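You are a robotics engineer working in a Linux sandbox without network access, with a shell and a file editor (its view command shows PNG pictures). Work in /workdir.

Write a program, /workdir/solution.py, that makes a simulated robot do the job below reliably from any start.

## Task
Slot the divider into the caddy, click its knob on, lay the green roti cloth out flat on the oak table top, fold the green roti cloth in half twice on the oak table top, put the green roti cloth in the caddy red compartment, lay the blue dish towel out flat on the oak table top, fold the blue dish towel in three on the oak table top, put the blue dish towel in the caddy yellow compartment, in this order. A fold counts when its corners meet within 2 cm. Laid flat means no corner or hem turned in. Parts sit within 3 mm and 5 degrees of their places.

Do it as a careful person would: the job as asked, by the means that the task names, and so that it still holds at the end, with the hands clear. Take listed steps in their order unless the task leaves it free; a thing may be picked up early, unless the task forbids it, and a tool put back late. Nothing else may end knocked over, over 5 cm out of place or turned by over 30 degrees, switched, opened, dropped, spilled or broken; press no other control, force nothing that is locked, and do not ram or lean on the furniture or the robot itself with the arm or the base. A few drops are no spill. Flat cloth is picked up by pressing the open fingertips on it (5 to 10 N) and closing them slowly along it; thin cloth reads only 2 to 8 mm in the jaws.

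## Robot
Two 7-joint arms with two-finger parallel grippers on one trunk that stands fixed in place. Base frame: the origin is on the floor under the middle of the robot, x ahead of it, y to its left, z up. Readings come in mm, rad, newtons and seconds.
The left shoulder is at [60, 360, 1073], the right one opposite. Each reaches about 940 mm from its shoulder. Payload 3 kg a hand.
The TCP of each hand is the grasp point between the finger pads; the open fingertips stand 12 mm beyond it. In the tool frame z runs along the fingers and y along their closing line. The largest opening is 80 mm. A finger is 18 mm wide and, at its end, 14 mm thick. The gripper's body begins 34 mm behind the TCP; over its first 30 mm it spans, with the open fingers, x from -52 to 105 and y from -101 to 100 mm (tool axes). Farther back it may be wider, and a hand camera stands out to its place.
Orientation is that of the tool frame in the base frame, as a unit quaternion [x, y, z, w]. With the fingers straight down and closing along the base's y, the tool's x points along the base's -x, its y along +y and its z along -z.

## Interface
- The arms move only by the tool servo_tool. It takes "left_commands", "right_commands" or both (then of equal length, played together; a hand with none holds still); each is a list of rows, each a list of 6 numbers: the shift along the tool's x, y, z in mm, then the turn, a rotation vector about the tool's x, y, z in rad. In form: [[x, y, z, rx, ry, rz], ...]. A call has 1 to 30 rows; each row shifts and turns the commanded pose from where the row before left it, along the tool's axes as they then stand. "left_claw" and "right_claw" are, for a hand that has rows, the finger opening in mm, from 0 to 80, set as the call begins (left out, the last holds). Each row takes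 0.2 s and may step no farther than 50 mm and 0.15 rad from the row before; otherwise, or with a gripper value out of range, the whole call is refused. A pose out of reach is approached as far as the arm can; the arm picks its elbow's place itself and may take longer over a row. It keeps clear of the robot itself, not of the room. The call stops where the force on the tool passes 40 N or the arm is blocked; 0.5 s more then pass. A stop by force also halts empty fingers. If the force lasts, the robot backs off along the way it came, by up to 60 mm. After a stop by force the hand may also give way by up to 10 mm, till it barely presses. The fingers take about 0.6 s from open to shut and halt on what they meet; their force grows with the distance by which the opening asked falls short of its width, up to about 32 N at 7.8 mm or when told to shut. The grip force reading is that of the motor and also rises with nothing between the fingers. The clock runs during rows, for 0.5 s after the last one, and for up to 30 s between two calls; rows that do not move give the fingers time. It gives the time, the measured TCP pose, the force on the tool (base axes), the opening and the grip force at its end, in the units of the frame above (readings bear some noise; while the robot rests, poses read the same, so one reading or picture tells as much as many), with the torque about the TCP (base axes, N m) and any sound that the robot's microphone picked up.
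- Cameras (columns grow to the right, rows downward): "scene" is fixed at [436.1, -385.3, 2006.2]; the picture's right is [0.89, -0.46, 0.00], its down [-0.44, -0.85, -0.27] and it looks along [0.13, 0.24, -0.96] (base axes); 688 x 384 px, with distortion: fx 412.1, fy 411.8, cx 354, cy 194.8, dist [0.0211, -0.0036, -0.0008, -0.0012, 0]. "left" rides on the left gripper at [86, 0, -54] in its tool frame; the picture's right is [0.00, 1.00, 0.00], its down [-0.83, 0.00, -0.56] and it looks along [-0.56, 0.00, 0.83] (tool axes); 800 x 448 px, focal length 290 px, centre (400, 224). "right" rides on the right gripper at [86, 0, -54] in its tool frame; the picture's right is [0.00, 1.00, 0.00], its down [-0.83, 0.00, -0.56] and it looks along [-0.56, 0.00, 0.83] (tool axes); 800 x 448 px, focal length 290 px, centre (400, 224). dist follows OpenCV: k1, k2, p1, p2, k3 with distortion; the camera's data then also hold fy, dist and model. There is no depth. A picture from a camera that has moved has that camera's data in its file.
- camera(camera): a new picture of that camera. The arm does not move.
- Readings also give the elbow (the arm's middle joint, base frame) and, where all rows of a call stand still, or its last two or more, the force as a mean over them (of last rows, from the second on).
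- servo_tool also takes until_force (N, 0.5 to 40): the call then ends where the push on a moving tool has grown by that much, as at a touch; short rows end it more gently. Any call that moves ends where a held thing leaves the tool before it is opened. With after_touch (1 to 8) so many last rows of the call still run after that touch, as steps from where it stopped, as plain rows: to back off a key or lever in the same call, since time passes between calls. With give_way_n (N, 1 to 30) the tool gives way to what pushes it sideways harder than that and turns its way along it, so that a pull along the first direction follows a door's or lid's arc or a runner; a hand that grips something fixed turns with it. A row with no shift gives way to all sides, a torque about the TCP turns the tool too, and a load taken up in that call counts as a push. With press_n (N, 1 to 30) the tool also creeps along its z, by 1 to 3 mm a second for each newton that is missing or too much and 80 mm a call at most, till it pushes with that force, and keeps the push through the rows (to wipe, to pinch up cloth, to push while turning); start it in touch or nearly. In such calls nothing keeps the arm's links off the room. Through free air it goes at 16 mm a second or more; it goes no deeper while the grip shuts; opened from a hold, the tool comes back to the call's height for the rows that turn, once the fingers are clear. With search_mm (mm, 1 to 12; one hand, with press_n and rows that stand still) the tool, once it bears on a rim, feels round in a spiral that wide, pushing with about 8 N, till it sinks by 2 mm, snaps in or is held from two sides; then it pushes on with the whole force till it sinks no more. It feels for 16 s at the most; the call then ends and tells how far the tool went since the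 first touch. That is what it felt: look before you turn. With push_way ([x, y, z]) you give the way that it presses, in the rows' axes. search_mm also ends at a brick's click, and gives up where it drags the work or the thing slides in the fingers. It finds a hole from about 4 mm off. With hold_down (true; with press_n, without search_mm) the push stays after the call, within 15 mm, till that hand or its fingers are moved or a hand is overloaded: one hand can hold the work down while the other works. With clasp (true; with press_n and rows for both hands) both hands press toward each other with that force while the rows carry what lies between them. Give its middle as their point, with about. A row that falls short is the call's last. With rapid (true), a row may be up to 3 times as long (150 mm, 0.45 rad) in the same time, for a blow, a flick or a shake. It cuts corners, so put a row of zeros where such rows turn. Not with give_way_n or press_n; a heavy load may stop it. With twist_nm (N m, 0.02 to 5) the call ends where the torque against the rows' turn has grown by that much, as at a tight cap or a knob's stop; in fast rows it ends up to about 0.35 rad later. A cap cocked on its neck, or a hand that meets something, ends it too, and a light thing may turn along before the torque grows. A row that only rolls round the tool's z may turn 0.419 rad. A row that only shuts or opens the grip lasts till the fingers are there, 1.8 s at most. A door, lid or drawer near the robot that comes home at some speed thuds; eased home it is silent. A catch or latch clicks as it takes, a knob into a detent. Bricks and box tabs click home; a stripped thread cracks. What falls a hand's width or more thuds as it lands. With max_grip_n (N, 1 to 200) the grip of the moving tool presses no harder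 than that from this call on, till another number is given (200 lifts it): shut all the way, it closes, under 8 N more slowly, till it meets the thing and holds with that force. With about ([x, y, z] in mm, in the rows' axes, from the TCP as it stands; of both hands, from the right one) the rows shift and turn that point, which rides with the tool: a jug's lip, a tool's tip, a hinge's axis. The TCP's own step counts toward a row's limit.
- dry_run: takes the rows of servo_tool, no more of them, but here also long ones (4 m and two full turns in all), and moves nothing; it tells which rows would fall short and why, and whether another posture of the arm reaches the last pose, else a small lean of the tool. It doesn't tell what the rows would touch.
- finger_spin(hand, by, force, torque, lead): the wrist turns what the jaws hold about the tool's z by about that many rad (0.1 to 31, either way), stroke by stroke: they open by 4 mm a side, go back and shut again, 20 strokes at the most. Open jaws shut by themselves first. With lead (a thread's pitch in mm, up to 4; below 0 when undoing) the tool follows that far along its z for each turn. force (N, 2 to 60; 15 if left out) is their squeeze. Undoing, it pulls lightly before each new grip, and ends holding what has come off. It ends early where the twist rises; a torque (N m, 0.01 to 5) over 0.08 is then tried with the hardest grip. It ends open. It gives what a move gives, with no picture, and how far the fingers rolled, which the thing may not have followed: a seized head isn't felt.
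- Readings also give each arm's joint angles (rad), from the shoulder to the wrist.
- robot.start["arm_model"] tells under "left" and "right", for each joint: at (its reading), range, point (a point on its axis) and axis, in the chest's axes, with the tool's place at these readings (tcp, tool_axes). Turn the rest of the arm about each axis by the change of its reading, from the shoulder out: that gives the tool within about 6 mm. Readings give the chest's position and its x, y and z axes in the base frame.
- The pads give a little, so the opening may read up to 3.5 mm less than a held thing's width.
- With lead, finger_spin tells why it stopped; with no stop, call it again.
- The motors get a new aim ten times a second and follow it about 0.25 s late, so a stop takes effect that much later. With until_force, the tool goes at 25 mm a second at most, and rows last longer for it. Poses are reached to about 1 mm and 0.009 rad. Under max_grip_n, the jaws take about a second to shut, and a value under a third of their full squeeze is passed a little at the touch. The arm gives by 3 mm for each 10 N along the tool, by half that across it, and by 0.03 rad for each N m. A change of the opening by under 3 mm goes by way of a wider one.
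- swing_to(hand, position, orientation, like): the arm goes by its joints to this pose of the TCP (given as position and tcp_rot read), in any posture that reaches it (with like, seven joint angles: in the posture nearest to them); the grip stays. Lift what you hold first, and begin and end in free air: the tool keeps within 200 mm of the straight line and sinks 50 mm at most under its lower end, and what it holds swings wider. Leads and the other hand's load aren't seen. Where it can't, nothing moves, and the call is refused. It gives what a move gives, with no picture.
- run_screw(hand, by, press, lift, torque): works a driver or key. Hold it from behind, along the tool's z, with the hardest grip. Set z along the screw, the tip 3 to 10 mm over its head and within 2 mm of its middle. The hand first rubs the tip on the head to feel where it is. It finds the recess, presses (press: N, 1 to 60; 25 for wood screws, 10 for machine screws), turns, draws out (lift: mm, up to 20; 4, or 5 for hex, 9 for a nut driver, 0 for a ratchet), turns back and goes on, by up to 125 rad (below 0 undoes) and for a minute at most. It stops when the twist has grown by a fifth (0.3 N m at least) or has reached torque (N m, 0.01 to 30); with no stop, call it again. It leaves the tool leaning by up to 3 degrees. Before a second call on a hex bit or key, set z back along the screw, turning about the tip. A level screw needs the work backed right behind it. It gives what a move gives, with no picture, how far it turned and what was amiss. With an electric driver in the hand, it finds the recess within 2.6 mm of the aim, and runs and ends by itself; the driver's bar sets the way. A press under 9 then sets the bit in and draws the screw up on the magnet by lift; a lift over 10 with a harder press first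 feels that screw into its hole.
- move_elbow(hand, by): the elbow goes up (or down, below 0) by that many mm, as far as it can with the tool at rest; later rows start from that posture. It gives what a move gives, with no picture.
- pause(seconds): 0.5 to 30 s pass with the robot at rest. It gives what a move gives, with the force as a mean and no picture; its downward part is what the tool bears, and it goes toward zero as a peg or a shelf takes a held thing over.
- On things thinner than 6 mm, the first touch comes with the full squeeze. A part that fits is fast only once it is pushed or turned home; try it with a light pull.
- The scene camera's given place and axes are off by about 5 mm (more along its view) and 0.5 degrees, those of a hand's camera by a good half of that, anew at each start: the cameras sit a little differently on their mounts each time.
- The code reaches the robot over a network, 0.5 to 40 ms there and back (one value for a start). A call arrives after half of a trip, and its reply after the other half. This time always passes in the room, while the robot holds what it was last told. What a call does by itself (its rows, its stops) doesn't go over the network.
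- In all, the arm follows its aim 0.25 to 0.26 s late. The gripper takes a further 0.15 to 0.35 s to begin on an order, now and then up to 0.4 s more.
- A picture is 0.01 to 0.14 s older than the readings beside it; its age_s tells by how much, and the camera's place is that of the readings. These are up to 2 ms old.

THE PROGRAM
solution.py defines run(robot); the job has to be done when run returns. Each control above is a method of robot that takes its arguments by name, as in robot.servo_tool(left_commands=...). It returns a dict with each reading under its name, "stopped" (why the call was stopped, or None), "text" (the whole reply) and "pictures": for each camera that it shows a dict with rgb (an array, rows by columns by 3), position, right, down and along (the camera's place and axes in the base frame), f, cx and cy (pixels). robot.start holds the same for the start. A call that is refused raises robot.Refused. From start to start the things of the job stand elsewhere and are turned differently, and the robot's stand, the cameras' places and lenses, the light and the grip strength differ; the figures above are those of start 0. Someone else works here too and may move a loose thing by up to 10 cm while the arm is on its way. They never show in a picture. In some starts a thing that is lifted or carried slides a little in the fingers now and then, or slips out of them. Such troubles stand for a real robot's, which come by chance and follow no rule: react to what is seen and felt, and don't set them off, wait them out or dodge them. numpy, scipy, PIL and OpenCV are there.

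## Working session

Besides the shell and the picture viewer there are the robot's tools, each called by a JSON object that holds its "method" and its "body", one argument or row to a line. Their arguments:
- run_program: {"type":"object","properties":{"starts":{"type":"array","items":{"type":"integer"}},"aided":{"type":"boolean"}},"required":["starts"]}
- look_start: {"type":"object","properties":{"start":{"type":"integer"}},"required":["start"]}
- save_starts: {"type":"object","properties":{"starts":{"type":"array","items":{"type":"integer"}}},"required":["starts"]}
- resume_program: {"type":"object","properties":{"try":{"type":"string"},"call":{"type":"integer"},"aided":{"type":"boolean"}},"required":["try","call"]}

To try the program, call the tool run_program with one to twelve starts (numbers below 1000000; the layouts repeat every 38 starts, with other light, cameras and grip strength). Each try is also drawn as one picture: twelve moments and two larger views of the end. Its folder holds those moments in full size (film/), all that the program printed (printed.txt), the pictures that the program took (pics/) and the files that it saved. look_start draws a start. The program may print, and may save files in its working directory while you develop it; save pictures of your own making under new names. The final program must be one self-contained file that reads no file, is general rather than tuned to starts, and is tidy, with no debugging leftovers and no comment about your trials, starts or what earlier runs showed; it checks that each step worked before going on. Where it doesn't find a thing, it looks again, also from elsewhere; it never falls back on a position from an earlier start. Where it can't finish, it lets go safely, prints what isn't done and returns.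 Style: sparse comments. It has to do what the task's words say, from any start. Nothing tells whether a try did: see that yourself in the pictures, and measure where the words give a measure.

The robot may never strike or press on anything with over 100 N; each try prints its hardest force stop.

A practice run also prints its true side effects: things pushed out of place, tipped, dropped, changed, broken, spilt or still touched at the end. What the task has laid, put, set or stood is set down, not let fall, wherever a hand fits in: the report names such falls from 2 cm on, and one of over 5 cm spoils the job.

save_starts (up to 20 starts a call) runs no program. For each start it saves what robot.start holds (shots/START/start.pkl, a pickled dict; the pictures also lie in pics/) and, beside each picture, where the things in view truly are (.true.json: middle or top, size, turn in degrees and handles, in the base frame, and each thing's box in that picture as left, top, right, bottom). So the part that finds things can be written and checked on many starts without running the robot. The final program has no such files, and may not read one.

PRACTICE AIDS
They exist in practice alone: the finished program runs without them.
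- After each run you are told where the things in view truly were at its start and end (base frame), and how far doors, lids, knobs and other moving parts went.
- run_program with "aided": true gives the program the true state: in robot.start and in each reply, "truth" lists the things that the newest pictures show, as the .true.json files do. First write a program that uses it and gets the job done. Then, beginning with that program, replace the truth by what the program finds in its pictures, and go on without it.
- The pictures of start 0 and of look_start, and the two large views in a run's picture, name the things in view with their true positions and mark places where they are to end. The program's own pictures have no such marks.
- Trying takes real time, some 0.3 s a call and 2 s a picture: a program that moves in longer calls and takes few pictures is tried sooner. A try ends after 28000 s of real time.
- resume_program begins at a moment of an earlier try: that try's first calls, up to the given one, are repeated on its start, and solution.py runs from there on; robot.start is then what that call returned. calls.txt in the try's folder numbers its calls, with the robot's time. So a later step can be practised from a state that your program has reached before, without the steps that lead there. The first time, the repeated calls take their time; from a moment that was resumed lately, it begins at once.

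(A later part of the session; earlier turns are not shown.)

```bash
cd /workdir && cat dev/p1_solid.py dev/p1_sheet.py dev/x_dbg.py dev/x_id.py
```

```text
HALF, RIM, WALL, FLOOR, SLOT = vec(155, 190), 48.7, 8.0, 5.5, 8.0
BOARD = vec(146, 4, 25)
ON_PEG = FLOOR + 2 * BOARD[2] + 12.5
TABLE = vec(350, 560)


def cuboid(half):
    return np.array([[x, y, z] for x in (-1, 1) for y in (-1, 1) for z in (-1, 1)]) * half


def lathe(*profile):
    return np.array([at(r * way(a), z) for r, z in profile for a in np.arange(0, 6.28, math.pi / 16)])


def nudged(pose, shift, twist):
    return pose[0] + shift, Rot.from_rotvec(twist).as_matrix() @ pose[1]


def carried(pose, local):
    return pose[0] + pose[1] @ local[0], pose[1] @ local[1]


def inverse(pose):
    return -pose[1].T @ pose[0], pose[1].T


class Caddy:
    """The caddy's white lines: both edges of its rim and of the strip under the slot."""
    channel, pitch = 2, 6.0

    def edges(self, view, pose):
        for inset, dark in ((0, 3), (WALL, -3)):
            for out in (vec(1, 0), vec(0, 1), vec(-1, 0), vec(0, -1)):
                middle, half = out * (HALF - inset), perp(out) * (HALF - 14)
                yield at(middle - half, RIM), at(middle + half, RIM), at(middle + dark * out, RIM)
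        for side in (-1, 1):
            yield vec(-130, SLOT + 5 * side, FLOOR), vec(130, SLOT + 5 * side, FLOOR), vec(0, SLOT + 8 * side, FLOOR)


class Solid:
    """A thing made of convex pieces, known by its dark silhouette in one colour channel."""

    def __init__(self, channel, pitch, *pieces):
        self.channel, self.pitch, self.pieces = channel, pitch, pieces

    def edges(self, view, pose):
        image = lambda P: view.project(pose[0] + P @ pose[1].T).astype(np.float32)
        for piece in self.pieces:
            hull = piece[cv2.convexHull(image(piece), returnPoints=False).ravel()]
            others = [cv2.convexHull(image(other)) for other in self.pieces if other is not piece]
            for a, b in zip(hull, np.roll(hull, -1, 0)):
                if all(cv2.pointPolygonTest(other, image((a + b) / 2).tolist(), True) < -1 for other in others):
                    yield a, b, piece.mean(0)


CADDY = Caddy()
DIVIDER_ON_OAK, DIVIDER = Solid(1, 4.0, cuboid(BOARD)), Solid(0, 4.0, cuboid(BOARD))
KNOB = Solid(0, 2.0, lathe((9, -12.5), (9, 2)), lathe((12, 1.5), (12.8, 3), (12.8, 10.5), (11.5, 12.5)))


def match(view, shape, pose, reach):
    """Points on a shape's edges, their normals in the picture and where the picture brightens along them."""
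    spots = []
    for a, b, dark in shape.edges(view, pose):
        n = math.ceil(norm(b - a) / shape.pitch)
        spots += [(a + (b - a) * t, a + (b - a) * t + unit(b - a), dark) for t in (np.arange(n) + 0.5) / n]
    spots = np.array(spots).reshape(-1, 3, 3)
    uv, on, dark = np.moveaxis(view.project(pose[0] + spots @ pose[1].T), 1, 0)
    normal = (on - uv)[:, ::-1] * vec(-1, 1)
    normal *= np.sign(((uv - dark) * normal).sum(1, keepdims=True)) / (np.linalg.norm(normal, axis=1, keepdims=True) + 1e-9)
    t = np.arange(-reach - 1, reach + 1.01, 0.25)
    img = blur(view.rgb[..., shape.channel], 0.7)
    profile = ndimage.map_coordinates(img, np.moveaxis((uv[:, None] + t[:, None] * normal[:, None])[..., ::-1], -1, 0), order=1, mode='nearest')
    slope = ndimage.gaussian_filter1d(profile, 2, axis=1, order=1, mode='nearest') * 4
    k = 4 + np.argmax((slope * np.exp(-0.5 * (t / reach) ** 2))[:, 4:-4], 1)
    near = k[:, None] + np.arange(-4, 5)
    weight = np.take_along_axis(slope, near, 1)
    weight = np.maximum(weight - 0.6 * weight.max(1, keepdims=True), 0) + 1e-9
    rows, seen = np.arange(len(k)), view.clear(uv)
    found = seen & (slope[rows, k] > 1.5 + 0.025 * profile[rows, k])
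    offset = (weight * t[near]).sum(1) / weight.sum(1)
    return spots[found, 0], normal[found], (uv + offset[:, None] * normal)[found], seen.sum()


def align(views, shape, place, spread, reaches=(10, 6, 4, 2.5)):
    """Vary place(x) till the shape's edges lie on the pictures'; gives the pose and the share of them that do."""
    x = np.zeros(len(spread))
    for reach in reaches:
        pose = place(x)
        marks = [match(view, shape, pose, reach) for view in views]

        def misfit(x):
            p, R = place(x)
            return np.concatenate([((view.project(p + P @ R.T) - uv) * normal).sum(1) for view, (P, normal, uv, _) in zip(views, marks)])

        def cost(x):
            d = misfit(x) * 6 / reach
            return np.r_[np.sign(d) * np.sqrt(np.log1p(d * d)) * reach / 6, 0.5 * x / spread]
        x = optimize.least_squares(cost, x, x_scale=spread, max_nfev=15).x
    hits = (np.abs(misfit(x)) < 1.2).sum()
    return place(x), hits / max(20, sum(m[3] for m in marks))


def standing(views, shape, pose, **options):
    """Fit a thing that stands on the table."""
    return align(views, shape, lambda x: nudged(pose, at(x, 0), UP * x[2]), vec(20, 20, 0.1), **options)


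def edgewise(views, shape, pose, normal, spread, **options):
    """Fit a thing that can only slide and turn in the plane with this normal."""
    level = unit(np.cross(normal, UP))
    return align(views, shape, lambda x: nudged(pose, x[0] * level + x[1] * np.cross(level, normal), x[2] * normal), spread, **options)


def tints(img):
    """The logarithms of red over blue, of red over green and of green itself."""
    L = np.log(img.astype(np.float32) + 4)
    return blur(L[..., 0] - L[..., 2], 0.8), blur(L[..., 0] - L[..., 1], 0.8), blur(L[..., 1], 0.8)


def against_oak(img, seen):
    warm, red, light = tints(img)
    oak = seen & (warm > 0.3) & (warm < 0.85) & (red > 0.1) & (red < 0.42)
    if oak.sum() < 200:
        raise Trouble('the table is not in sight')
    oak &= warm > np.percentile(warm[oak], 85) - 0.17
    return [a - np.median(a[oak]) for a in (warm, red, light)]


def patches(mask):
    """The cells of each patch as column and row, the largest patch first."""
    labels, _ = ndimage.label(mask)
    cells = [np.argwhere(labels[box] == k + 1)[:, ::-1] + (box[1].start, box[0].start) for k, box in enumerate(ndimage.find_objects(labels))]
    return sorted(cells, key=len, reverse=True)


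def spot_caddy(view, z):
    lo = vec(150, -800)
    img, seen = view.plan(lo, (1000, 300), z + FLOOR, 2)
    warm, red, _ = against_oak(img, seen)
    liners = [patches(morph(seen & m, cv2.MORPH_OPEN, 6)) for m in ((red > 0.45) & (warm - red < 0.05), (warm - red > 0.4) & (red < 0.25))]
    if not all(p and len(p[0]) > 2500 for p in liners):
        return None
    reds, yellows = (lo + 2.0 * p[0] for p in liners)
    centre, _, slant = cv2.minAreaRect(np.vstack([reds, yellows]).astype(np.float32))
    yaw = heading(yellows.mean(0) - reds.mean(0)) - math.pi / 2
    yaw += wrap(math.radians(slant) - yaw, math.pi / 2)
    white = blur(view.plan(lo, (1000, 300), z + RIM, 2)[0][..., 2], 1)
    ridges = white - blur(white, 4)
    line = np.array([a + (b - a) * t for a, b, _ in CADDY.edges(view, None) if a[2] == RIM for t in np.linspace(0, 1, 30)])
    shifts = np.array([(x, y) for x in range(-40, 41, 2) for y in range(-40, 41, 2)]) + centre
    best = []
    for angle in yaw + np.linspace(-0.06, 0.06, 7):
        cells = (shifts[:, None] + (line @ turn(UP, angle).T)[:, :2] - lo) / 2
        score = ndimage.map_coordinates(ridges, np.moveaxis(cells[..., ::-1], -1, 0), order=1).sum(1)
        best.append((score.max(), angle, *shifts[score.argmax()]))
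    _, yaw, x, y = max(best)
    return vec(x, y, z), turn(UP, yaw)


def spot_divider(view, caddy):
    lo, z = vec(250, -700), caddy[0][2] + FLOOR + BOARD[2]
    img, seen = view.plan(lo, (1150, 400), z, 1.5)
    warm, red, light = against_oak(img, seen)
    brown = seen & (red > 0.06) & (red - 0.25 * light > 0.2) & (light < -0.15)
    shade = view.hit(view.project(caddy[0] + (cuboid(at(HALF, RIM / 2)) + UP * RIM / 2) @ caddy[1].T), z)
    brown = cv2.fillConvexPoly(brown.astype(np.uint8), cv2.convexHull(np.int32((shade[:, :2] - lo) / 1.5)), 0)
    for cells in patches(morph(morph(brown, cv2.MORPH_OPEN, 1), cv2.MORPH_CLOSE, 5))[:4]:
        centre, size, slant = cv2.minAreaRect((lo + 1.5 * cells).astype(np.float32))
        if 150 < max(size) < 420 and min(size) < 130:
            yield at(centre, z), turn(UP, math.radians(slant) + math.pi / 2 * (size[1] > size[0]))


def spot_knob(view, caddy):
    lo, z = vec(250, -700), caddy[0][2]
    img, seen = view.plan(lo, (1150, 450), z + 14, 1.5)
    warm, red, light = against_oak(img, seen)
    black = seen & ((light < -0.35) & (warm < -0.15) | (light < -1.2) & (red < 0.08)) & (warm > -1.0) & (red > -0.36)
    ring = np.array([24 * way(a) for a in np.arange(0, 6.28, 0.2)])
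    for cells in patches(morph(black, cv2.MORPH_OPEN, 3)):
        around = ndimage.map_coordinates(warm, (cells.mean(0) + ring)[:, ::-1].T, order=0, cval=-1)
        if 100 < len(cells) < 900 and np.ptp(cells, axis=0).max() < 42 and (around > -0.25).mean() > 0.6:
            yield at(lo + 1.5 * cells.mean(0), z + 12.5), np.eye(3)


def spot_table(views, caddy):
    """The middle of the table: where a rectangle of its size covers the most oak."""
    lo, votes = vec(100, -800), 0
    for view in views:
        img, seen = view.plan(lo, (1250, 750), TOP, 2)
        warm, red, _ = against_oak(img, seen)
        votes = votes + seen * (1.0 * ((abs(warm) < 0.2) & (abs(red) < 0.12)) - ((warm < -0.28) & (warm > -0.9) & (red > -0.4)))
    (x0, y0), (x1, y1) = (np.int32((caddy[0][:2] + side * (HALF + 60) - lo) / 2).clip(0) for side in (-1, 1))
    votes[y0:y1, x0:x1] = votes[y0:y1, x0:x1].clip(0)
    cover = cv2.boxFilter(votes, -1, (int(TABLE[0]), int(TABLE[1])), borderType=cv2.BORDER_CONSTANT)
    return lo + 2.0 * np.array(np.unravel_index(cover.argmax(), cover.shape))[::-1]


class Corner:
    """A tip of a cloth's outline; `square` tells how much it looks like a corner of the weave."""

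    def __init__(self, sheet, k):
        n = len(sheet.rim)
        sides = [(k + d * np.arange(8, 30)) % n for d in (-1, 1)]
        self.k, self.point = k, sheet.rim[k]
        self.ways = [d * unit(sheet.along[s].mean(0)) for d, s in zip((-1, 1), sides)]
        angle = math.acos(np.clip(-self.ways[0] @ self.ways[1], -1, 1))
        skew = np.mean([sheet.skew[s].mean() for s in sides])
        blunt = max(0.0, angle - sheet.bend[k])
        self.square = math.exp(-((angle - math.pi / 2) / 0.45) ** 2 - (skew / 0.28) ** 2 - (blunt / 0.4) ** 2)
        self.inward = unit(sheet.rim[(k + 20) % n] + sheet.rim[k - 20] - 2 * self.point)


class Sheet:
    """The outline of a cloth on the table, counterclockwise in steps of 1 mm, with its hems and corners."""

    def __init__(self, view, colour, lo, hi, z, fence=None):
        self.lo, self.colour = np.array(lo, float), colour
        self.img, seen = view.plan(lo, hi, z)
        warm, red, _ = against_oak(self.img, seen)
        dyes = {'green': (red < -0.42) & (warm - red > -0.12), 'blue': (warm < -0.85) & (warm - red < -0.35)}
        dyes = {k: morph(m & seen, cv2.MORPH_OPEN, 1) for k, m in dyes.items()}
        gap = {k: ndimage.distance_transform_edt(~m) if m.any() else np.full(m.shape, 999.0) for k, m in dyes.items()}
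        mask = seen & (warm < -0.2) & (gap[colour] < 24) & (gap[colour] <= np.minimum(*gap.values()))
        if fence is not None:
            mask &= cv2.fillConvexPoly(np.zeros(mask.shape, np.uint8), np.int32(fence - self.lo), 1) > 0
        mask = ndimage.binary_fill_holes(morph(morph(mask, cv2.MORPH_CLOSE, 2), cv2.MORPH_OPEN, 2))
        labels, n = ndimage.label(mask)
        self.mask = labels == 1 + np.argmax(np.bincount(labels.ravel())[1:]) if n else mask
        self.area = int(self.mask.sum())
        if self.area < 1500:
            self.area = 0
            return
        self.whole = not (morph(self.mask, cv2.MORPH_DILATE, 3) & ~seen).any()
        self.middle = self.lo + ndimage.center_of_mass(self.mask)[::-1]
        self.ink = blur(red if colour == 'green' else warm, 1.0)
        self.trace()
        peak = np.abs(self.bend) >= ndimage.maximum_filter1d(np.abs(self.bend), 25, mode='wrap')
        self.kinks = np.flatnonzero(peak & (np.abs(self.bend) > 0.62))
        self.corners = [Corner(self, k) for k in self.kinks if self.bend[k] > 0.85]
        self.hems = self.find_hems()

    def sample(self, img, points):
        return ndimage.map_coordinates(img, np.moveaxis((points - self.lo)[..., ::-1], -1, 0), order=1)

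    def trace(self):
        c = max(cv2.findContours(self.mask.astype(np.uint8), cv2.RETR_EXTERNAL, cv2.CHAIN_APPROX_NONE)[0], key=len)[::-1, 0]
        c = ndimage.gaussian_filter1d(c.astype(float), 1.5, axis=0, mode='wrap')
        c = np.vstack([c, c[:1]])
        s = np.r_[0, np.cumsum(np.linalg.norm(np.diff(c, axis=0), axis=1))]
        c = self.rim = self.lo + np.stack([np.interp(np.arange(0, s[-1]), s, c[:, k]) for k in (0, 1)], 1)
        back, ahead = c - np.roll(c, 14, 0), np.roll(c, -14, 0) - c
        self.bend = wrap(np.arctan2(ahead[:, 1], ahead[:, 0]) - np.arctan2(back[:, 1], back[:, 0]))
        t = np.roll(c, -6, 0) - np.roll(c, 6, 0)
        self.along = t / (np.linalg.norm(t, axis=1, keepdims=True) + 1e-9)
        self.inward = np.stack([-self.along[:, 1], self.along[:, 0]], 1)
        g = cv2.Sobel(self.ink, cv2.CV_32F, 1, 0) + 1j * cv2.Sobel(self.ink, cv2.CV_32F, 0, 1)
        weave = np.abs(g) ** 2 * morph(self.mask, cv2.MORPH_ERODE, 5) * np.exp(4j * np.angle(g))
        re, im = (self.sample(blur(a, 8 if self.colour == 'green' else 12), c + 8 * self.inward) for a in (weave.real, weave.imag))
        self.skew = np.abs(wrap(np.arctan2(im, re) / 4 - np.arctan2(t[:, 1], t[:, 0]), math.pi / 2))
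        stripes = g ** 2 * morph(self.mask, cv2.MORPH_ERODE, 5)
        re, im = (self.sample(blur(a, 14), c + 14 * self.inward) for a in (stripes.real, stripes.imag))
        self.lengthwise = np.cos(np.arctan2(im, re) - 2 * np.arctan2(t[:, 1], t[:, 0])) < 0

    def find_hems(self):
        """Stretches of the outline that run with the weave, as first index and length."""
        n = len(self.rim)
        good = ndimage.median_filter(self.skew, 25, mode='wrap') < 0.24
        for c in self.corners:
            for d in (-1, 1):
                if good[(c.k + 14 * d) % n]:
                    good[(c.k + d * np.arange(15)) % n] = True
        good[self.kinks] = False
        first = int(np.argmin(good))
        labels, _ = ndimage.label(np.roll(good, -first))
        return [((s.start + first - 1) % n, s.stop - s.start + 1) for s, in ndimage.find_objects(labels) if s.stop - s.start > 50]

    def square_at(self, k):
        return max([c.square for c in self.corners if abs(wrap(c.k - k, len(self.rim))) < 8], default=0.0)

    def box(self):
        """The four corners of the least rectangle round the outline, counterclockwise from the near right one."""
        b = cv2.boxPoints(cv2.minAreaRect((self.rim - self.lo).astype(np.float32))) + self.lo
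        return np.array(sorted(b, key=lambda p: heading(p - b.mean(0))))

    def quad(self):
        """Corners where the outline's four sides would meet, and by how much each side falls in at most."""
        b = self.box()
        marks = [int(np.argmin(np.linalg.norm(self.rim - p, axis=1))) for p in b]
        sides = [self.rim[(i + np.arange((j - i) % len(self.rim) + 1)) % len(self.rim)] for i, j in zip(marks, np.roll(marks, -1))]
        if min(map(len, sides)) < 30:
            return b, np.full(4, 99.0)
        lines = [cv2.fitLine(np.float32(side[8:-8]), cv2.DIST_L1, 0, 0.01, 0.01).ravel() for side in sides]
        normals = [perp(l[:2]) * np.sign(perp(l[:2]) @ (self.middle - l[2:])) for l in lines]
        if min(abs(perp(normals[k - 1]) @ normals[k]) for k in range(4)) < 0.5:
            return b, np.full(4, 99.0)
        q = np.array([np.linalg.solve([normals[k - 1], normals[k]], [normals[k - 1] @ lines[k - 1][2:], normals[k] @ lines[k][2:]]) for k in range(4)])
        return q, np.array([((side - l[2:]) @ n).max() for side, l, n in zip(sides, lines, normals)])


import time, pickle  #dbg
LOG = open('log.txt', 'w')  #dbg
COUNT = [0]  #dbg
def log(*a):  #dbg
    print(*[np.round(x, 1).tolist() if isinstance(x, (np.ndarray, float)) else x for x in a], file=LOG, flush=True)  #dbg
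def say(arms, tag):  #dbg
    r = arms.read  #dbg
    log(tag, 't', r['clock'], [l for l in r['text'].split('\n') if not l.startswith(('left_', 'right_', 'chest', 'clock')) and 'joints allow' not in l], *[(h[0], r[h + '_position'], r[h + '_ft_force'], r[h + '_width'], np.array(r[h + '_joint angles'])) for h in HANDS])  #dbg
def snap(arms, h, tag):  #dbg
    COUNT[0] += 1  #dbg
    cv2.imwrite('c%03d_%s.png' % (COUNT[0], tag), arms.robot.camera(camera=h)['pictures'][h]['rgb'][:, :, ::-1])  #dbg
def draw(s, tag, marks=(), view=None):  #dbg
    COUNT[0] += 1  #dbg
    im = np.ascontiguousarray(np.clip(s.img[:, :, ::-1] * (190.0 / np.percentile(s.img[s.img[..., 0] > 0][:, 0], 70)), 0, 255).astype(np.uint8))  #dbg
    pt = lambda p: tuple(int(round(v)) for v in p[:2] - s.lo)  #dbg
    for k0, m in s.hems:  #dbg
        cv2.polylines(im, [np.int32((s.rim - s.lo - 3 * s.inward)[(k0 + np.arange(m)) % len(s.rim)])], False, (0, 255, 255), 1)  #dbg
    for c in s.corners:  #dbg
        cv2.circle(im, pt(c.point), int(2 + 8 * c.square), (0, 0, 255), 1)  #dbg
    for p in marks:  #dbg
        cv2.circle(im, pt(p), 4, (255, 0, 255), -1)  #dbg
    cv2.imwrite('s%03d_%s.png' % (COUNT[0], tag), np.ascontiguousarray(im.transpose(1, 0, 2)[::-1, ::-1]))  #dbg
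    if getattr(s, 'dump', None):  #dbg
        pickle.dump(s.dump, open('v%03d.pkl' % COUNT[0], 'wb'))  #dbg
def dump(a, h, tag):  #dbg
    COUNT[0] += 1  #dbg
    v = a.look(h)  #dbg
    cv2.imwrite('c%03d_%s.png' % (COUNT[0], tag), v.rgb[:, :, ::-1])  #dbg
    pickle.dump({k: x for k, x in v.__dict__.items() if k != 'rgb'}, open('c%03d_%s.pkl' % (COUNT[0], tag), 'wb'))  #dbg
LOOKS = [0]  #dbg
def keep(view, h):  #dbg
    LOOKS[0] += 1  #dbg
    log('look', LOOKS[0], h)  #dbg
    pickle.dump({k: x for k, x in view.__dict__.items() if k != 'rgb'}, open('k%03d_%s.pkl' % (LOOKS[0], h), 'wb'))  #dbg
def truth(a, tag, pose):  #dbg
    for t in getattr(a, 'truth', None) or []:  #dbg
        if t['name'] in ('caddy divider', 'divider knob', 'linen caddy', 'divider holder'): log('   true', tag, t['name'], t['centre'], t['yaw'], t['tilt'], t['foot_top_z'])  #dbg
    if pose: log('   mine', tag, pose[0], yaw_of(pose[1] @ DOWN) * 57.3)  #dbg
def wide_spy(F, tag):  #dbg
    a = F.arms  #dbg
    for h in HANDS:  #dbg
        v = a.look(h); COUNT[0] += 1; p, R = a.pose(h)  #dbg
        X, Y = np.meshgrid(np.arange(-140, 140, 0.5), np.arange(40, -60, -0.5))  #dbg
        P = at(p, TOP + 2) + X[..., None] * unit(at(R[:, 1], 0)) + Y[..., None] * unit(at(R[:, 0], 0))  #dbg
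        im = cv2.remap(v.rgb, v.project(P).astype(np.float32), None, cv2.INTER_LINEAR)[:, :, ::-1]  #dbg
        im = np.clip(im * (210 / np.percentile(im, 98)), 0, 255).astype(np.uint8)  #dbg
        for x in range(-130, 131, 10): cv2.line(im, (int((x + 140) * 2), 15), (int((x + 140) * 2), 25 if x % 50 else 40), (0, 0, 255), 1)  #dbg
        cv2.imwrite('w%03d_%s_%s.png' % (COUNT[0], tag, h[0]), im)  #dbg
def closeups(F, q, size):  #dbg
    a = F.arms  #dbg
    if F.colour != 'green' or not CLOSE: return  #dbg
    if size[1] > 200: F.out1 = F.out  #dbg
    F.flip = 1  #dbg
    for k in np.argsort(q @ F.out)[:2] if size[1] > 200 else [np.argmin(q @ (F.out + F.out1 * F.flip))]:  #dbg
        d = unit(unit(q[(k + 1) % 4] - q[k]) + unit(q[k - 1] - q[k]))  #dbg
        pose = a.stretched('left', over(q[k] + 5 * d, 26), tool(heading(d)))  #dbg
        up = {'left': (pose[0] + 70 * UP, pose[1])}  #dbg
        if abs(a.roll('left', *pose)) < 2.7 and a.can(up, {'left': pose}):  #dbg
            a.move(a.rise(90), up, {'left': pose}, claw=80)  #dbg
            COUNT[0] += 1; v = a.look('left')  #dbg
            im = np.ascontiguousarray(v.rgb[:, :, ::-1]); im = np.clip(im * (210 / np.percentile(im, 98)), 0, 255).astype(np.uint8)  #dbg
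            ring = np.int32(v.project(np.array([at(q[k] + 20 * way(t), TOP + 2) for t in np.arange(0, 6.28, 0.15)])))  #dbg
            for u in ring: cv2.circle(im, tuple(map(int, u)), 0, (0, 0, 255), 1)  #dbg
            cv2.imwrite('c%03d_%s.png' % (COUNT[0], 'half' if size[1] > 200 else 'quarter'), im[::-1, ::-1])  #dbg
CLOSE = True  #dbg
def spy(F, tag):  #dbg
    for h in HANDS:  #dbg
        COUNT[0] += 1; im = F.arms.look(h).rgb[::-1, ::-1, ::-1]  #dbg
        cv2.imwrite('p%03d_%s_%s.png' % (COUNT[0], tag, h[0]), np.clip(im * (210 / np.percentile(im, 98)), 0, 255).astype(np.uint8))  #dbg
def watch(F, h, down):  #dbg
    a = F.arms  #dbg
    for part in (down[:2], down[2:4], down[4:]):  #dbg
        a.move(*[{h: pose} for pose in part], step=22)  #dbg
        COUNT[0] += 1; im = a.look(h).rgb[::-1, ::-1, ::-1]  #dbg
        cv2.imwrite('q%03d_stow.png' % COUNT[0], np.clip(im * (210 / np.percentile(im, 98)), 0, 255).astype(np.uint8))  #dbg
def peep(a, h):  #dbg
    COUNT[0] += 1; im = a.look(h).rgb[::-1, ::-1, ::-1]  #dbg
    cv2.imwrite('q%03d_stow.png' % COUNT[0], np.clip(im * (210 / np.percentile(im, 98)), 0, 255).astype(np.uint8))  #dbg

_L = [[632, 234, 447, -739], [479, 260, 546, -227], [661, 210, 606, -345], [568, 182, 643, -244], [474, 237, 655, -244], [602, 311, 600, -262], [525, 254, 522, -256], [501, 351, 641, -168], [526, 280, 485, -203], [524, 336, 526, -116], [592, 278, 389, -621], [502, 198, 339, -674], [580, 278, 387, -623], [502, 211, 474, -262], [539, 314, 388, -622], [440, 282, 668, -172], [570, 238, 594, -223], [622, 308, 649, -188], [483, 367, 566, -134], [617, 233, 614, -296], [502, 232, 366, -647], [559, 191, 610, -287], [648, 251, 575, -196], [653, 241, 504, -180], [502, 311, 577, -207], [479, 344, 584, -160], [606, 243, 512, -191], [489, 232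, 515, -252], [592, 238, 340, -672], [599, 322, 571, -213], [628, 247, 477, -218], [479, 275, 628, -260], [598, 202, 341, -672], [520, 392, 606, -133], [507, 355, 405, -599], [525, 289, 541, -158], [533, 218, 364, -650], [472, 211, 636, -270]]


def start_id(robot):
    s = robot.start
    return int(np.argmin(np.abs(np.array(_L) - (s["left_position"][:2] + s["right_position"][:2])).sum(1)))
```

```bash
cd /workdir; grep -n "def stow_duo" -A48 dev/old_p4_v1.py
```

```text
108:    def stow_duo(self, q, opening=60, inset=20):
109-        sides = sides_of(q)
110-        i = int(sides[0] > sides[1])
111-        width = (sides[i] + sides[i + 2]) / 2
112-        hang, turned = width - inset - opening / 2, heading(self.bench.caddy[1][:, 0]) + math.pi
113-        for share, tilts in itertools.product((inset / width, 1 - inset / width), (vec(0.35, 0.35), vec(0.35, 0.15), vec(0.45, 0))):
114-            ends = crease(q, i, share, 20)
115-
116-            def stops(c, angle):
117-                out = perp(way(angle))
118-                if out @ (c - q.mean(0)) > 0:
119-                    return [(c - out * 30, angle, 55, 0), (c - out * 50, angle, hang + 110, 0), (self.bay(0, 230), turned, hang + 110, tilts), (self.bay(0, 50), turned, hang + 110, tilts),
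120-                            (self.bay(0, 50), turned, hang + 14, tilts), (self.bay(0, -28), turned, 48, tilts), (self.bay(0, -48), turned, 31, tilts)]
121-            if self.drape(ends, stops, opening, 7):
122-                log('duo', tilts * 100)  #dbg
123-                self.last = self.bay()
124-                return True
125-        return False
126-
127-    def stowed(self):
128-        view = self.look_down('right', self.bay(), 300)
129-        self.bench.refit(view)
130-        fence = np.array([self.bench.inside(x * (HALF[0] - WALL - 2), y, 0)[:2] for x, y in zip((-1, 1, 1, -1), np.repeat(BAY[self.colour] + vec(2, -2), 2))])
131-        s = Sheet(view, self.colour, self.bay() - 300, self.bay() + 300, TOP + FLOOR + 4, fence)
132-        if s.area:
133-            q, dents = s.quad()
134-            print('stowed', *np.int32(sides_of(q)), 'd%d' % dents.max(), end=' ')  #dbg
135-            draw(s, 'stowed')  #dbg
136-            return q
```

```bash
cd /workdir && cat dev/fl.py dev/lk.py dev/gv.py; ls -d runs/* 2>/dev/null | tail -3; ls -d */ ; ls -d tries/039* 2>/dev/null
```

```text
import glob,cv2,numpy as np,sys
rows=[]
for s in sys.argv[2:]:
    d='/workdir/runs/'+s; ims=[]
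    for f in sorted(glob.glob(d+'/s*.png')):
        n=f.split('/')[-1]
        if not any(k in n for k in ('one','skew','hem','flat')): continue
        im=cv2.imread(f)
        m=((im[...,0]==0)&(im[...,1]==255)&(im[...,2]==255))|((im[...,0]==0)&(im[...,1]==0)&(im[...,2]==255))
        ys,xs=np.nonzero(m)
        if not len(xs): continue
        c=((xs.min()+xs.max())/2,(ys.min()+ys.max())/2)
        im=cv2.getRectSubPix(cv2.copyMakeBorder(im,300,300,300,300,0),(470,470),(c[0]+300,c[1]+300))
        b=((im[...,0].astype(int)-im[...,2])>40)[150:320,150:320].mean()>0.1
        if b!=(sys.argv[1]=='b'): continue
        im=cv2.resize(im,(180,180),interpolation=cv2.INTER_AREA); cv2.putText(im,s[-3:]+' '+n[1:-4],(3,175),0,0.42,(0,255,255),1); ims.append(im)
    for k in range(0,len(ims),11):
        r=ims[k:k+11]; rows.append(np.hstack(r+[r[0]*0]*(11-len(r))))
cv2.imwrite('/workdir/view/a.png',np.vstack(rows))
import glob,cv2,numpy as np
def pics(d): return [p for p in sorted(glob.glob(d+'/pics/*.png')) if not p.split('/')[-1].startswith('000')]
def look(d,n):
    i=cv2.imread(pics(d)[n-1]); return np.clip(i*(210/np.percentile(i,98)),0,255).astype(np.uint8)
def after(d,key,which=-1):
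    log=open(d+'/log.txt').read().split('\n')
    k=[i for i,l in enumerate(log) if l.startswith(key)][which]
    return int([l.split() for l in log[k:] if l.startswith('look')][0][1])
import sys,glob,cv2,numpy as np
# gv.py out pattern runs... : one row per run of the debug pictures whose names match
import re
S=int(sys.argv[2]); rows=[]
for r in sys.argv[4:]:
  for d in sorted(glob.glob(f'/workdir/runs/{r}*')):
    ims=[]; ws=[]
    for f in sorted(glob.glob(d+'/[cswpq][0-9]*.png'),key=lambda f:f.split('/')[-1][1:4]):
        n=f.split('/')[-1]
        if not re.search(sys.argv[3],n): continue
        im=cv2.imread(f)
        if n[0]=='w':
            ws.append(im)
            if len(ws)<2: continue
            im=np.vstack(ws); ws=[]
        elif n[0]=='s':
            m=((im[...,0]==0)&(im[...,1]==255)&(im[...,2]==255))|((im[...,0]==0)&(im[...,1]==0)&(im[...,2]==255))
            ys,xs=np.nonzero(m)
            if len(xs): c=((xs.min()+xs.max())/2,(ys.min()+ys.max())/2); k=int(max(np.ptp(xs),np.ptp(ys),130)+50); im=cv2.getRectSubPix(cv2.copyMakeBorder(im,200,200,200,200,0),(k,k),(c[0]+200,c[1]+200))
        elif n[0]=='q': im=im[:,100:700]
        elif n[0]=='p': im=im[0:448,176:624]
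        else: im=im[10:230,290:510]
        sc=S/im.shape[0]; im=cv2.resize(im,(int(im.shape[1]*sc),S),interpolation=cv2.INTER_AREA if sc<1 else cv2.INTER_CUBIC)
        cv2.putText(im,d.split('start')[1]+' '+n[1:-4],(3,S-5),0,0.42,(0,255,255),1); ims.append(im)
    row=[]
    for im in ims:
        if sum(i.shape[1] for i in row)+im.shape[1]>2000: rows.append(np.hstack(row)); row=[]
        row.append(im)
    if row: rows.append(np.hstack(row))
if len(sys.argv[1].split(':'))>1:
    out=[]; 
    for r in rows:
        if out and out[-1].shape[1]+r.shape[1]+6<=2000: out[-1]=np.hstack([out[-1],r[:,:6]*0,r])
        else: out.append(r)
    rows=out
W=max(r.shape[1] for r in rows)
cv2.imwrite('/workdir/view/'+sys.argv[1].split(':')[0]+'.png',np.vstack([cv2.copyMakeBorder(r,0,2,0,W-r.shape[1],0) for r in rows]))
runs/039_start135
runs/039_start140
runs/039_start143
__pycache__/
dev/
lab/
pics/
runs/
shots/
start0/
view/
```

```bash
cd /workdir && python dev/fl.py b 039_start114 039_start117 039_start121 039_start128 039_start130 039_start135 039_start140 039_start143; for s in runs/039*; do echo $s; cat $s/printed.txt | cut -c1-700; done
```

```text
runs/039_start114
rigid t68 onel onel onel | 29 MISS hem | 29 MISS hem | 30 hem | 30 hem | 30 onel | 37 skew | 65 hem | 80 d5 s13 hem | 81 d5 s9 hem | 82 d3 s18 hem | 82 d6 s7 w 1.6 2.1 (7 11 L290 o-36,-20 s-21) (7 11 L292 o-37,-20 s-21) (7 11 L292 o-35,-18 s-20) (7 11 L291 o-34,-18 s-18) (7 10 L291 o-32,-19 s-17) [ 298 146 281 148 d9 ] w 3.1 3.3 [ 162 157 147 149 d11 ] relax stow 120 0.4 r -1 1 3 [3.1] [ 159 152 145 142 d10 ] t639
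| 36 onel | 36 hem | 39 onel | 46 hem | 71 skew | 38 hem | 71 onel | 47 skew | 49 hem | 90 d17 s36 hem | 97 d14 s4 w 2.7 2.9 [ 131 259 132 262 d4 ] stow 185 0 r 1 -1 0 [8.7] REDO the caddy is not in sight t1039
runs/039_start117
AGAIN rigid t97 relax onel onel onel | 30 skew | 48 hem | 82 d22 s3 hem | 82 d3 s9 hem | 81 d11 s18 hem relax | 81 d18 s5 hem relax | 83 d8 s4 w 2.2 2.4 (12 3 L271 o-22,-23 s-6) (12 5 L270 o-20,-20 s-7) (15 5 L272 o-23,-19 s-8) (14 5 L272 o-22,-18 s-8) (10 4 L274 o-24,-21 s-9) [ 294 144 295 146 d5 ] w 3.2 3.1 [ 178 158 140 145 d21 ] BAD relax stow 120 0.4 r -1 1 3 [3.1] [ 166 160 143 145 d19 ] REDO it would not lie neatly t578
| 34 onel | 43 skew | 60 MISS hem | 60 hem | 54 skew | 59 onel | 41 skew | 36 skew | 64 hem | 87 d6 s34 hem | 88 d9 s33 w 2.7 3.3 [ 120 265 119 258 d10 ] stow 185 0 r 1 -1 2 [6.6] relax [ 267 104 276 191 d22 ] REDO it came unfolded t964
runs/039_start121
RETRY RETRY RETRY RETRY RETRY rigid t89 onel onel | 37 skew | 53 hem | 82 d12 s9 hem | 84 d13 s2 hem | 84 d14 s1 hem | 82 d16 s9 hem | 82 d17 s6 hem | 81 d18 s10 hem | 83 d5 s6 w 2.0 2.6 (5 8 L288 o-4,-2 s6) (4 9 L287 o-4,0 s4) (5 8 L286 o-8,0 s5) (4 8 L286 o-1,1 s9) [ 303 147 297 135 d7 ] w 7.9 3.3 [ 147 178 157 151 d26 ] BAD stow 120 0.4 r -1 1 3 [3.8] [ 126 171 173 151 d18 ] REDO it came unfolded t565
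| 43 onel | 40 hem | 91 d37 s20 hem | 97 d9 s1 hem | 97 d6 s3 MISS REDO the pinch missed t714
Not done (it found no way there; nothing moved): lay the towel flat; fold the towel; put the towel into the yellow compartment
runs/039_start128
rigid t71 onel onel | 34 skew | 48 hem | 80 d3 s10 hem relax | 84 d3 s9 hem | 84 d4 s9 w 2.0 1.9 (5 9 L297 o-31,-18 s-15) (5 9 L297 o-36,-16 s-16) (5 9 L297 o-31,-16 s-15) (5 9 L298 o-35,-18 s-17) (5 9 L297 o-34,-16 s-17) [ 293 150 295 142 d4 ] w 2.9 3.8 [ 150 149 148 150 d4 ] relax stow 120 0.4 r -1 1 3 [6.3] [ 146 146 142 150 d4 ] t448
| 36 onel | 48 skew | 38 skew | 35 onel MISS | 35 skew | 83 d18 s46 hem | 98 d15 s0 hem | 99 d8 s0 w 2.4 4.0 [ 263 135 263 140 d25 ] BAD stow 185 0 l 1 -1 1 [13.4] [ 244 135 244 132 d18 ] REDO it would not lie neatly t738
runs/039_start130
rigid t66 onel onel onel | 40 hem | 62 hem | 64 hem | 84 d6 s6 w 2.1 2.0 (5 4 L292 o-4,6 s-16) [ 296 144 293 147 d4 ] w 3.1 10.4 [ 161 165 145 146 d20 ] BAD relax stow 120 0.4 r -1 1 3 [2.4] [ 158 150 148 143 d11 ] t382
| 42 onel | 42 MISS skew | 43 skew | 42 skew | 51 MISS skew | 53 skew | 39 skew | 54 onel | 48 skew | 53 hem | 82 d26 s45 Not done (it would not lie flat): lay the towel flat; fold the towel; put the towel into the yellow compartment
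runs/039_start135
rigid t72 onel onel | 35 skew | 46 hem | 82 d5 s12 hem | 83 d5 s6 w 2.0 1.9 (7 7 L291 o1,-7 s-1) (7 5 L291 o1,-5 s-1) (7 5 L291 o0,-7 s0) [ 289 144 297 142 d11 ] w 2.1 4.7 [ 148 160 152 156 d5 ] relax stow 120 0.4 r -1 1 3 [3.9] [ 144 155 143 155 d8 ] t389
| 41 onel | 41 skew | 29 skew | 33 onel | 39 skew | 40 MISS skew | 40 MISS skew | 39 skew | 47 hem | 72 hem | 60 Not done (it would not lie flat): lay the towel flat; fold the towel; put the towel into the yellow compartment
runs/039_start140
rigid t66 onel onel | 34 hem | 44 hem | 82 d7 s12 hem relax | 83 d5 s7 w 2.2 2.5 (6 4 L289 o-19,-15 s0) (4 3 L289 o-13,-12 s1) [ 299 147 295 140 d4 ] w 7.8 3.3 [ 155 166 146 148 d19 ] BAD stow 120 0.4 r -1 1 3 [3.3] [ 155 149 156 144 d17 ] REDO it would not lie neatly t370
| 39 onel | 36 skew | 50 hem | 76 hem | 98 d8 s2 w 3.0 3.1 [ 135 266 131 256 d8 ] stow 185 0 l -1 -1 2 [6.0] [ 244 152 242 128 d16 ] REDO it would not lie neatly t585
runs/039_start143
rigid t79 onel onel | 31 skew | 49 skew | 44 hem | 70 hem | 83 d6 s9 hem | 84 d4 s5 w 2.4 2.3 (5 9 L289 o-14,3 s-12) (5 9 L290 o-16,5 s-11) (5 10 L289 o-17,3 s-12) (4 9 L289 o-15,0 s-10) [ 310 137 283 133 d9 ] BAD w 2.8 7.1 [ 156 156 146 138 d17 ] stow 120 0.4 r -1 1 3 [2.6] [ 142 143 141 147 d14 ] REDO it would not lie neatly t478
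| 30 onel | 32 hem | 40 skew | 40 skew | 88 d41 s35 hem | 95 d11 s5 hem | 98 d9 s0 hem | 97 d7 s2 w 2.3 2.8 [ 267 129 256 138 d9 ] stow 185 0 r 1 -1 3 [7.4] [ 250 127 250 148 d17 ] REDO it would not lie neatly t779
```

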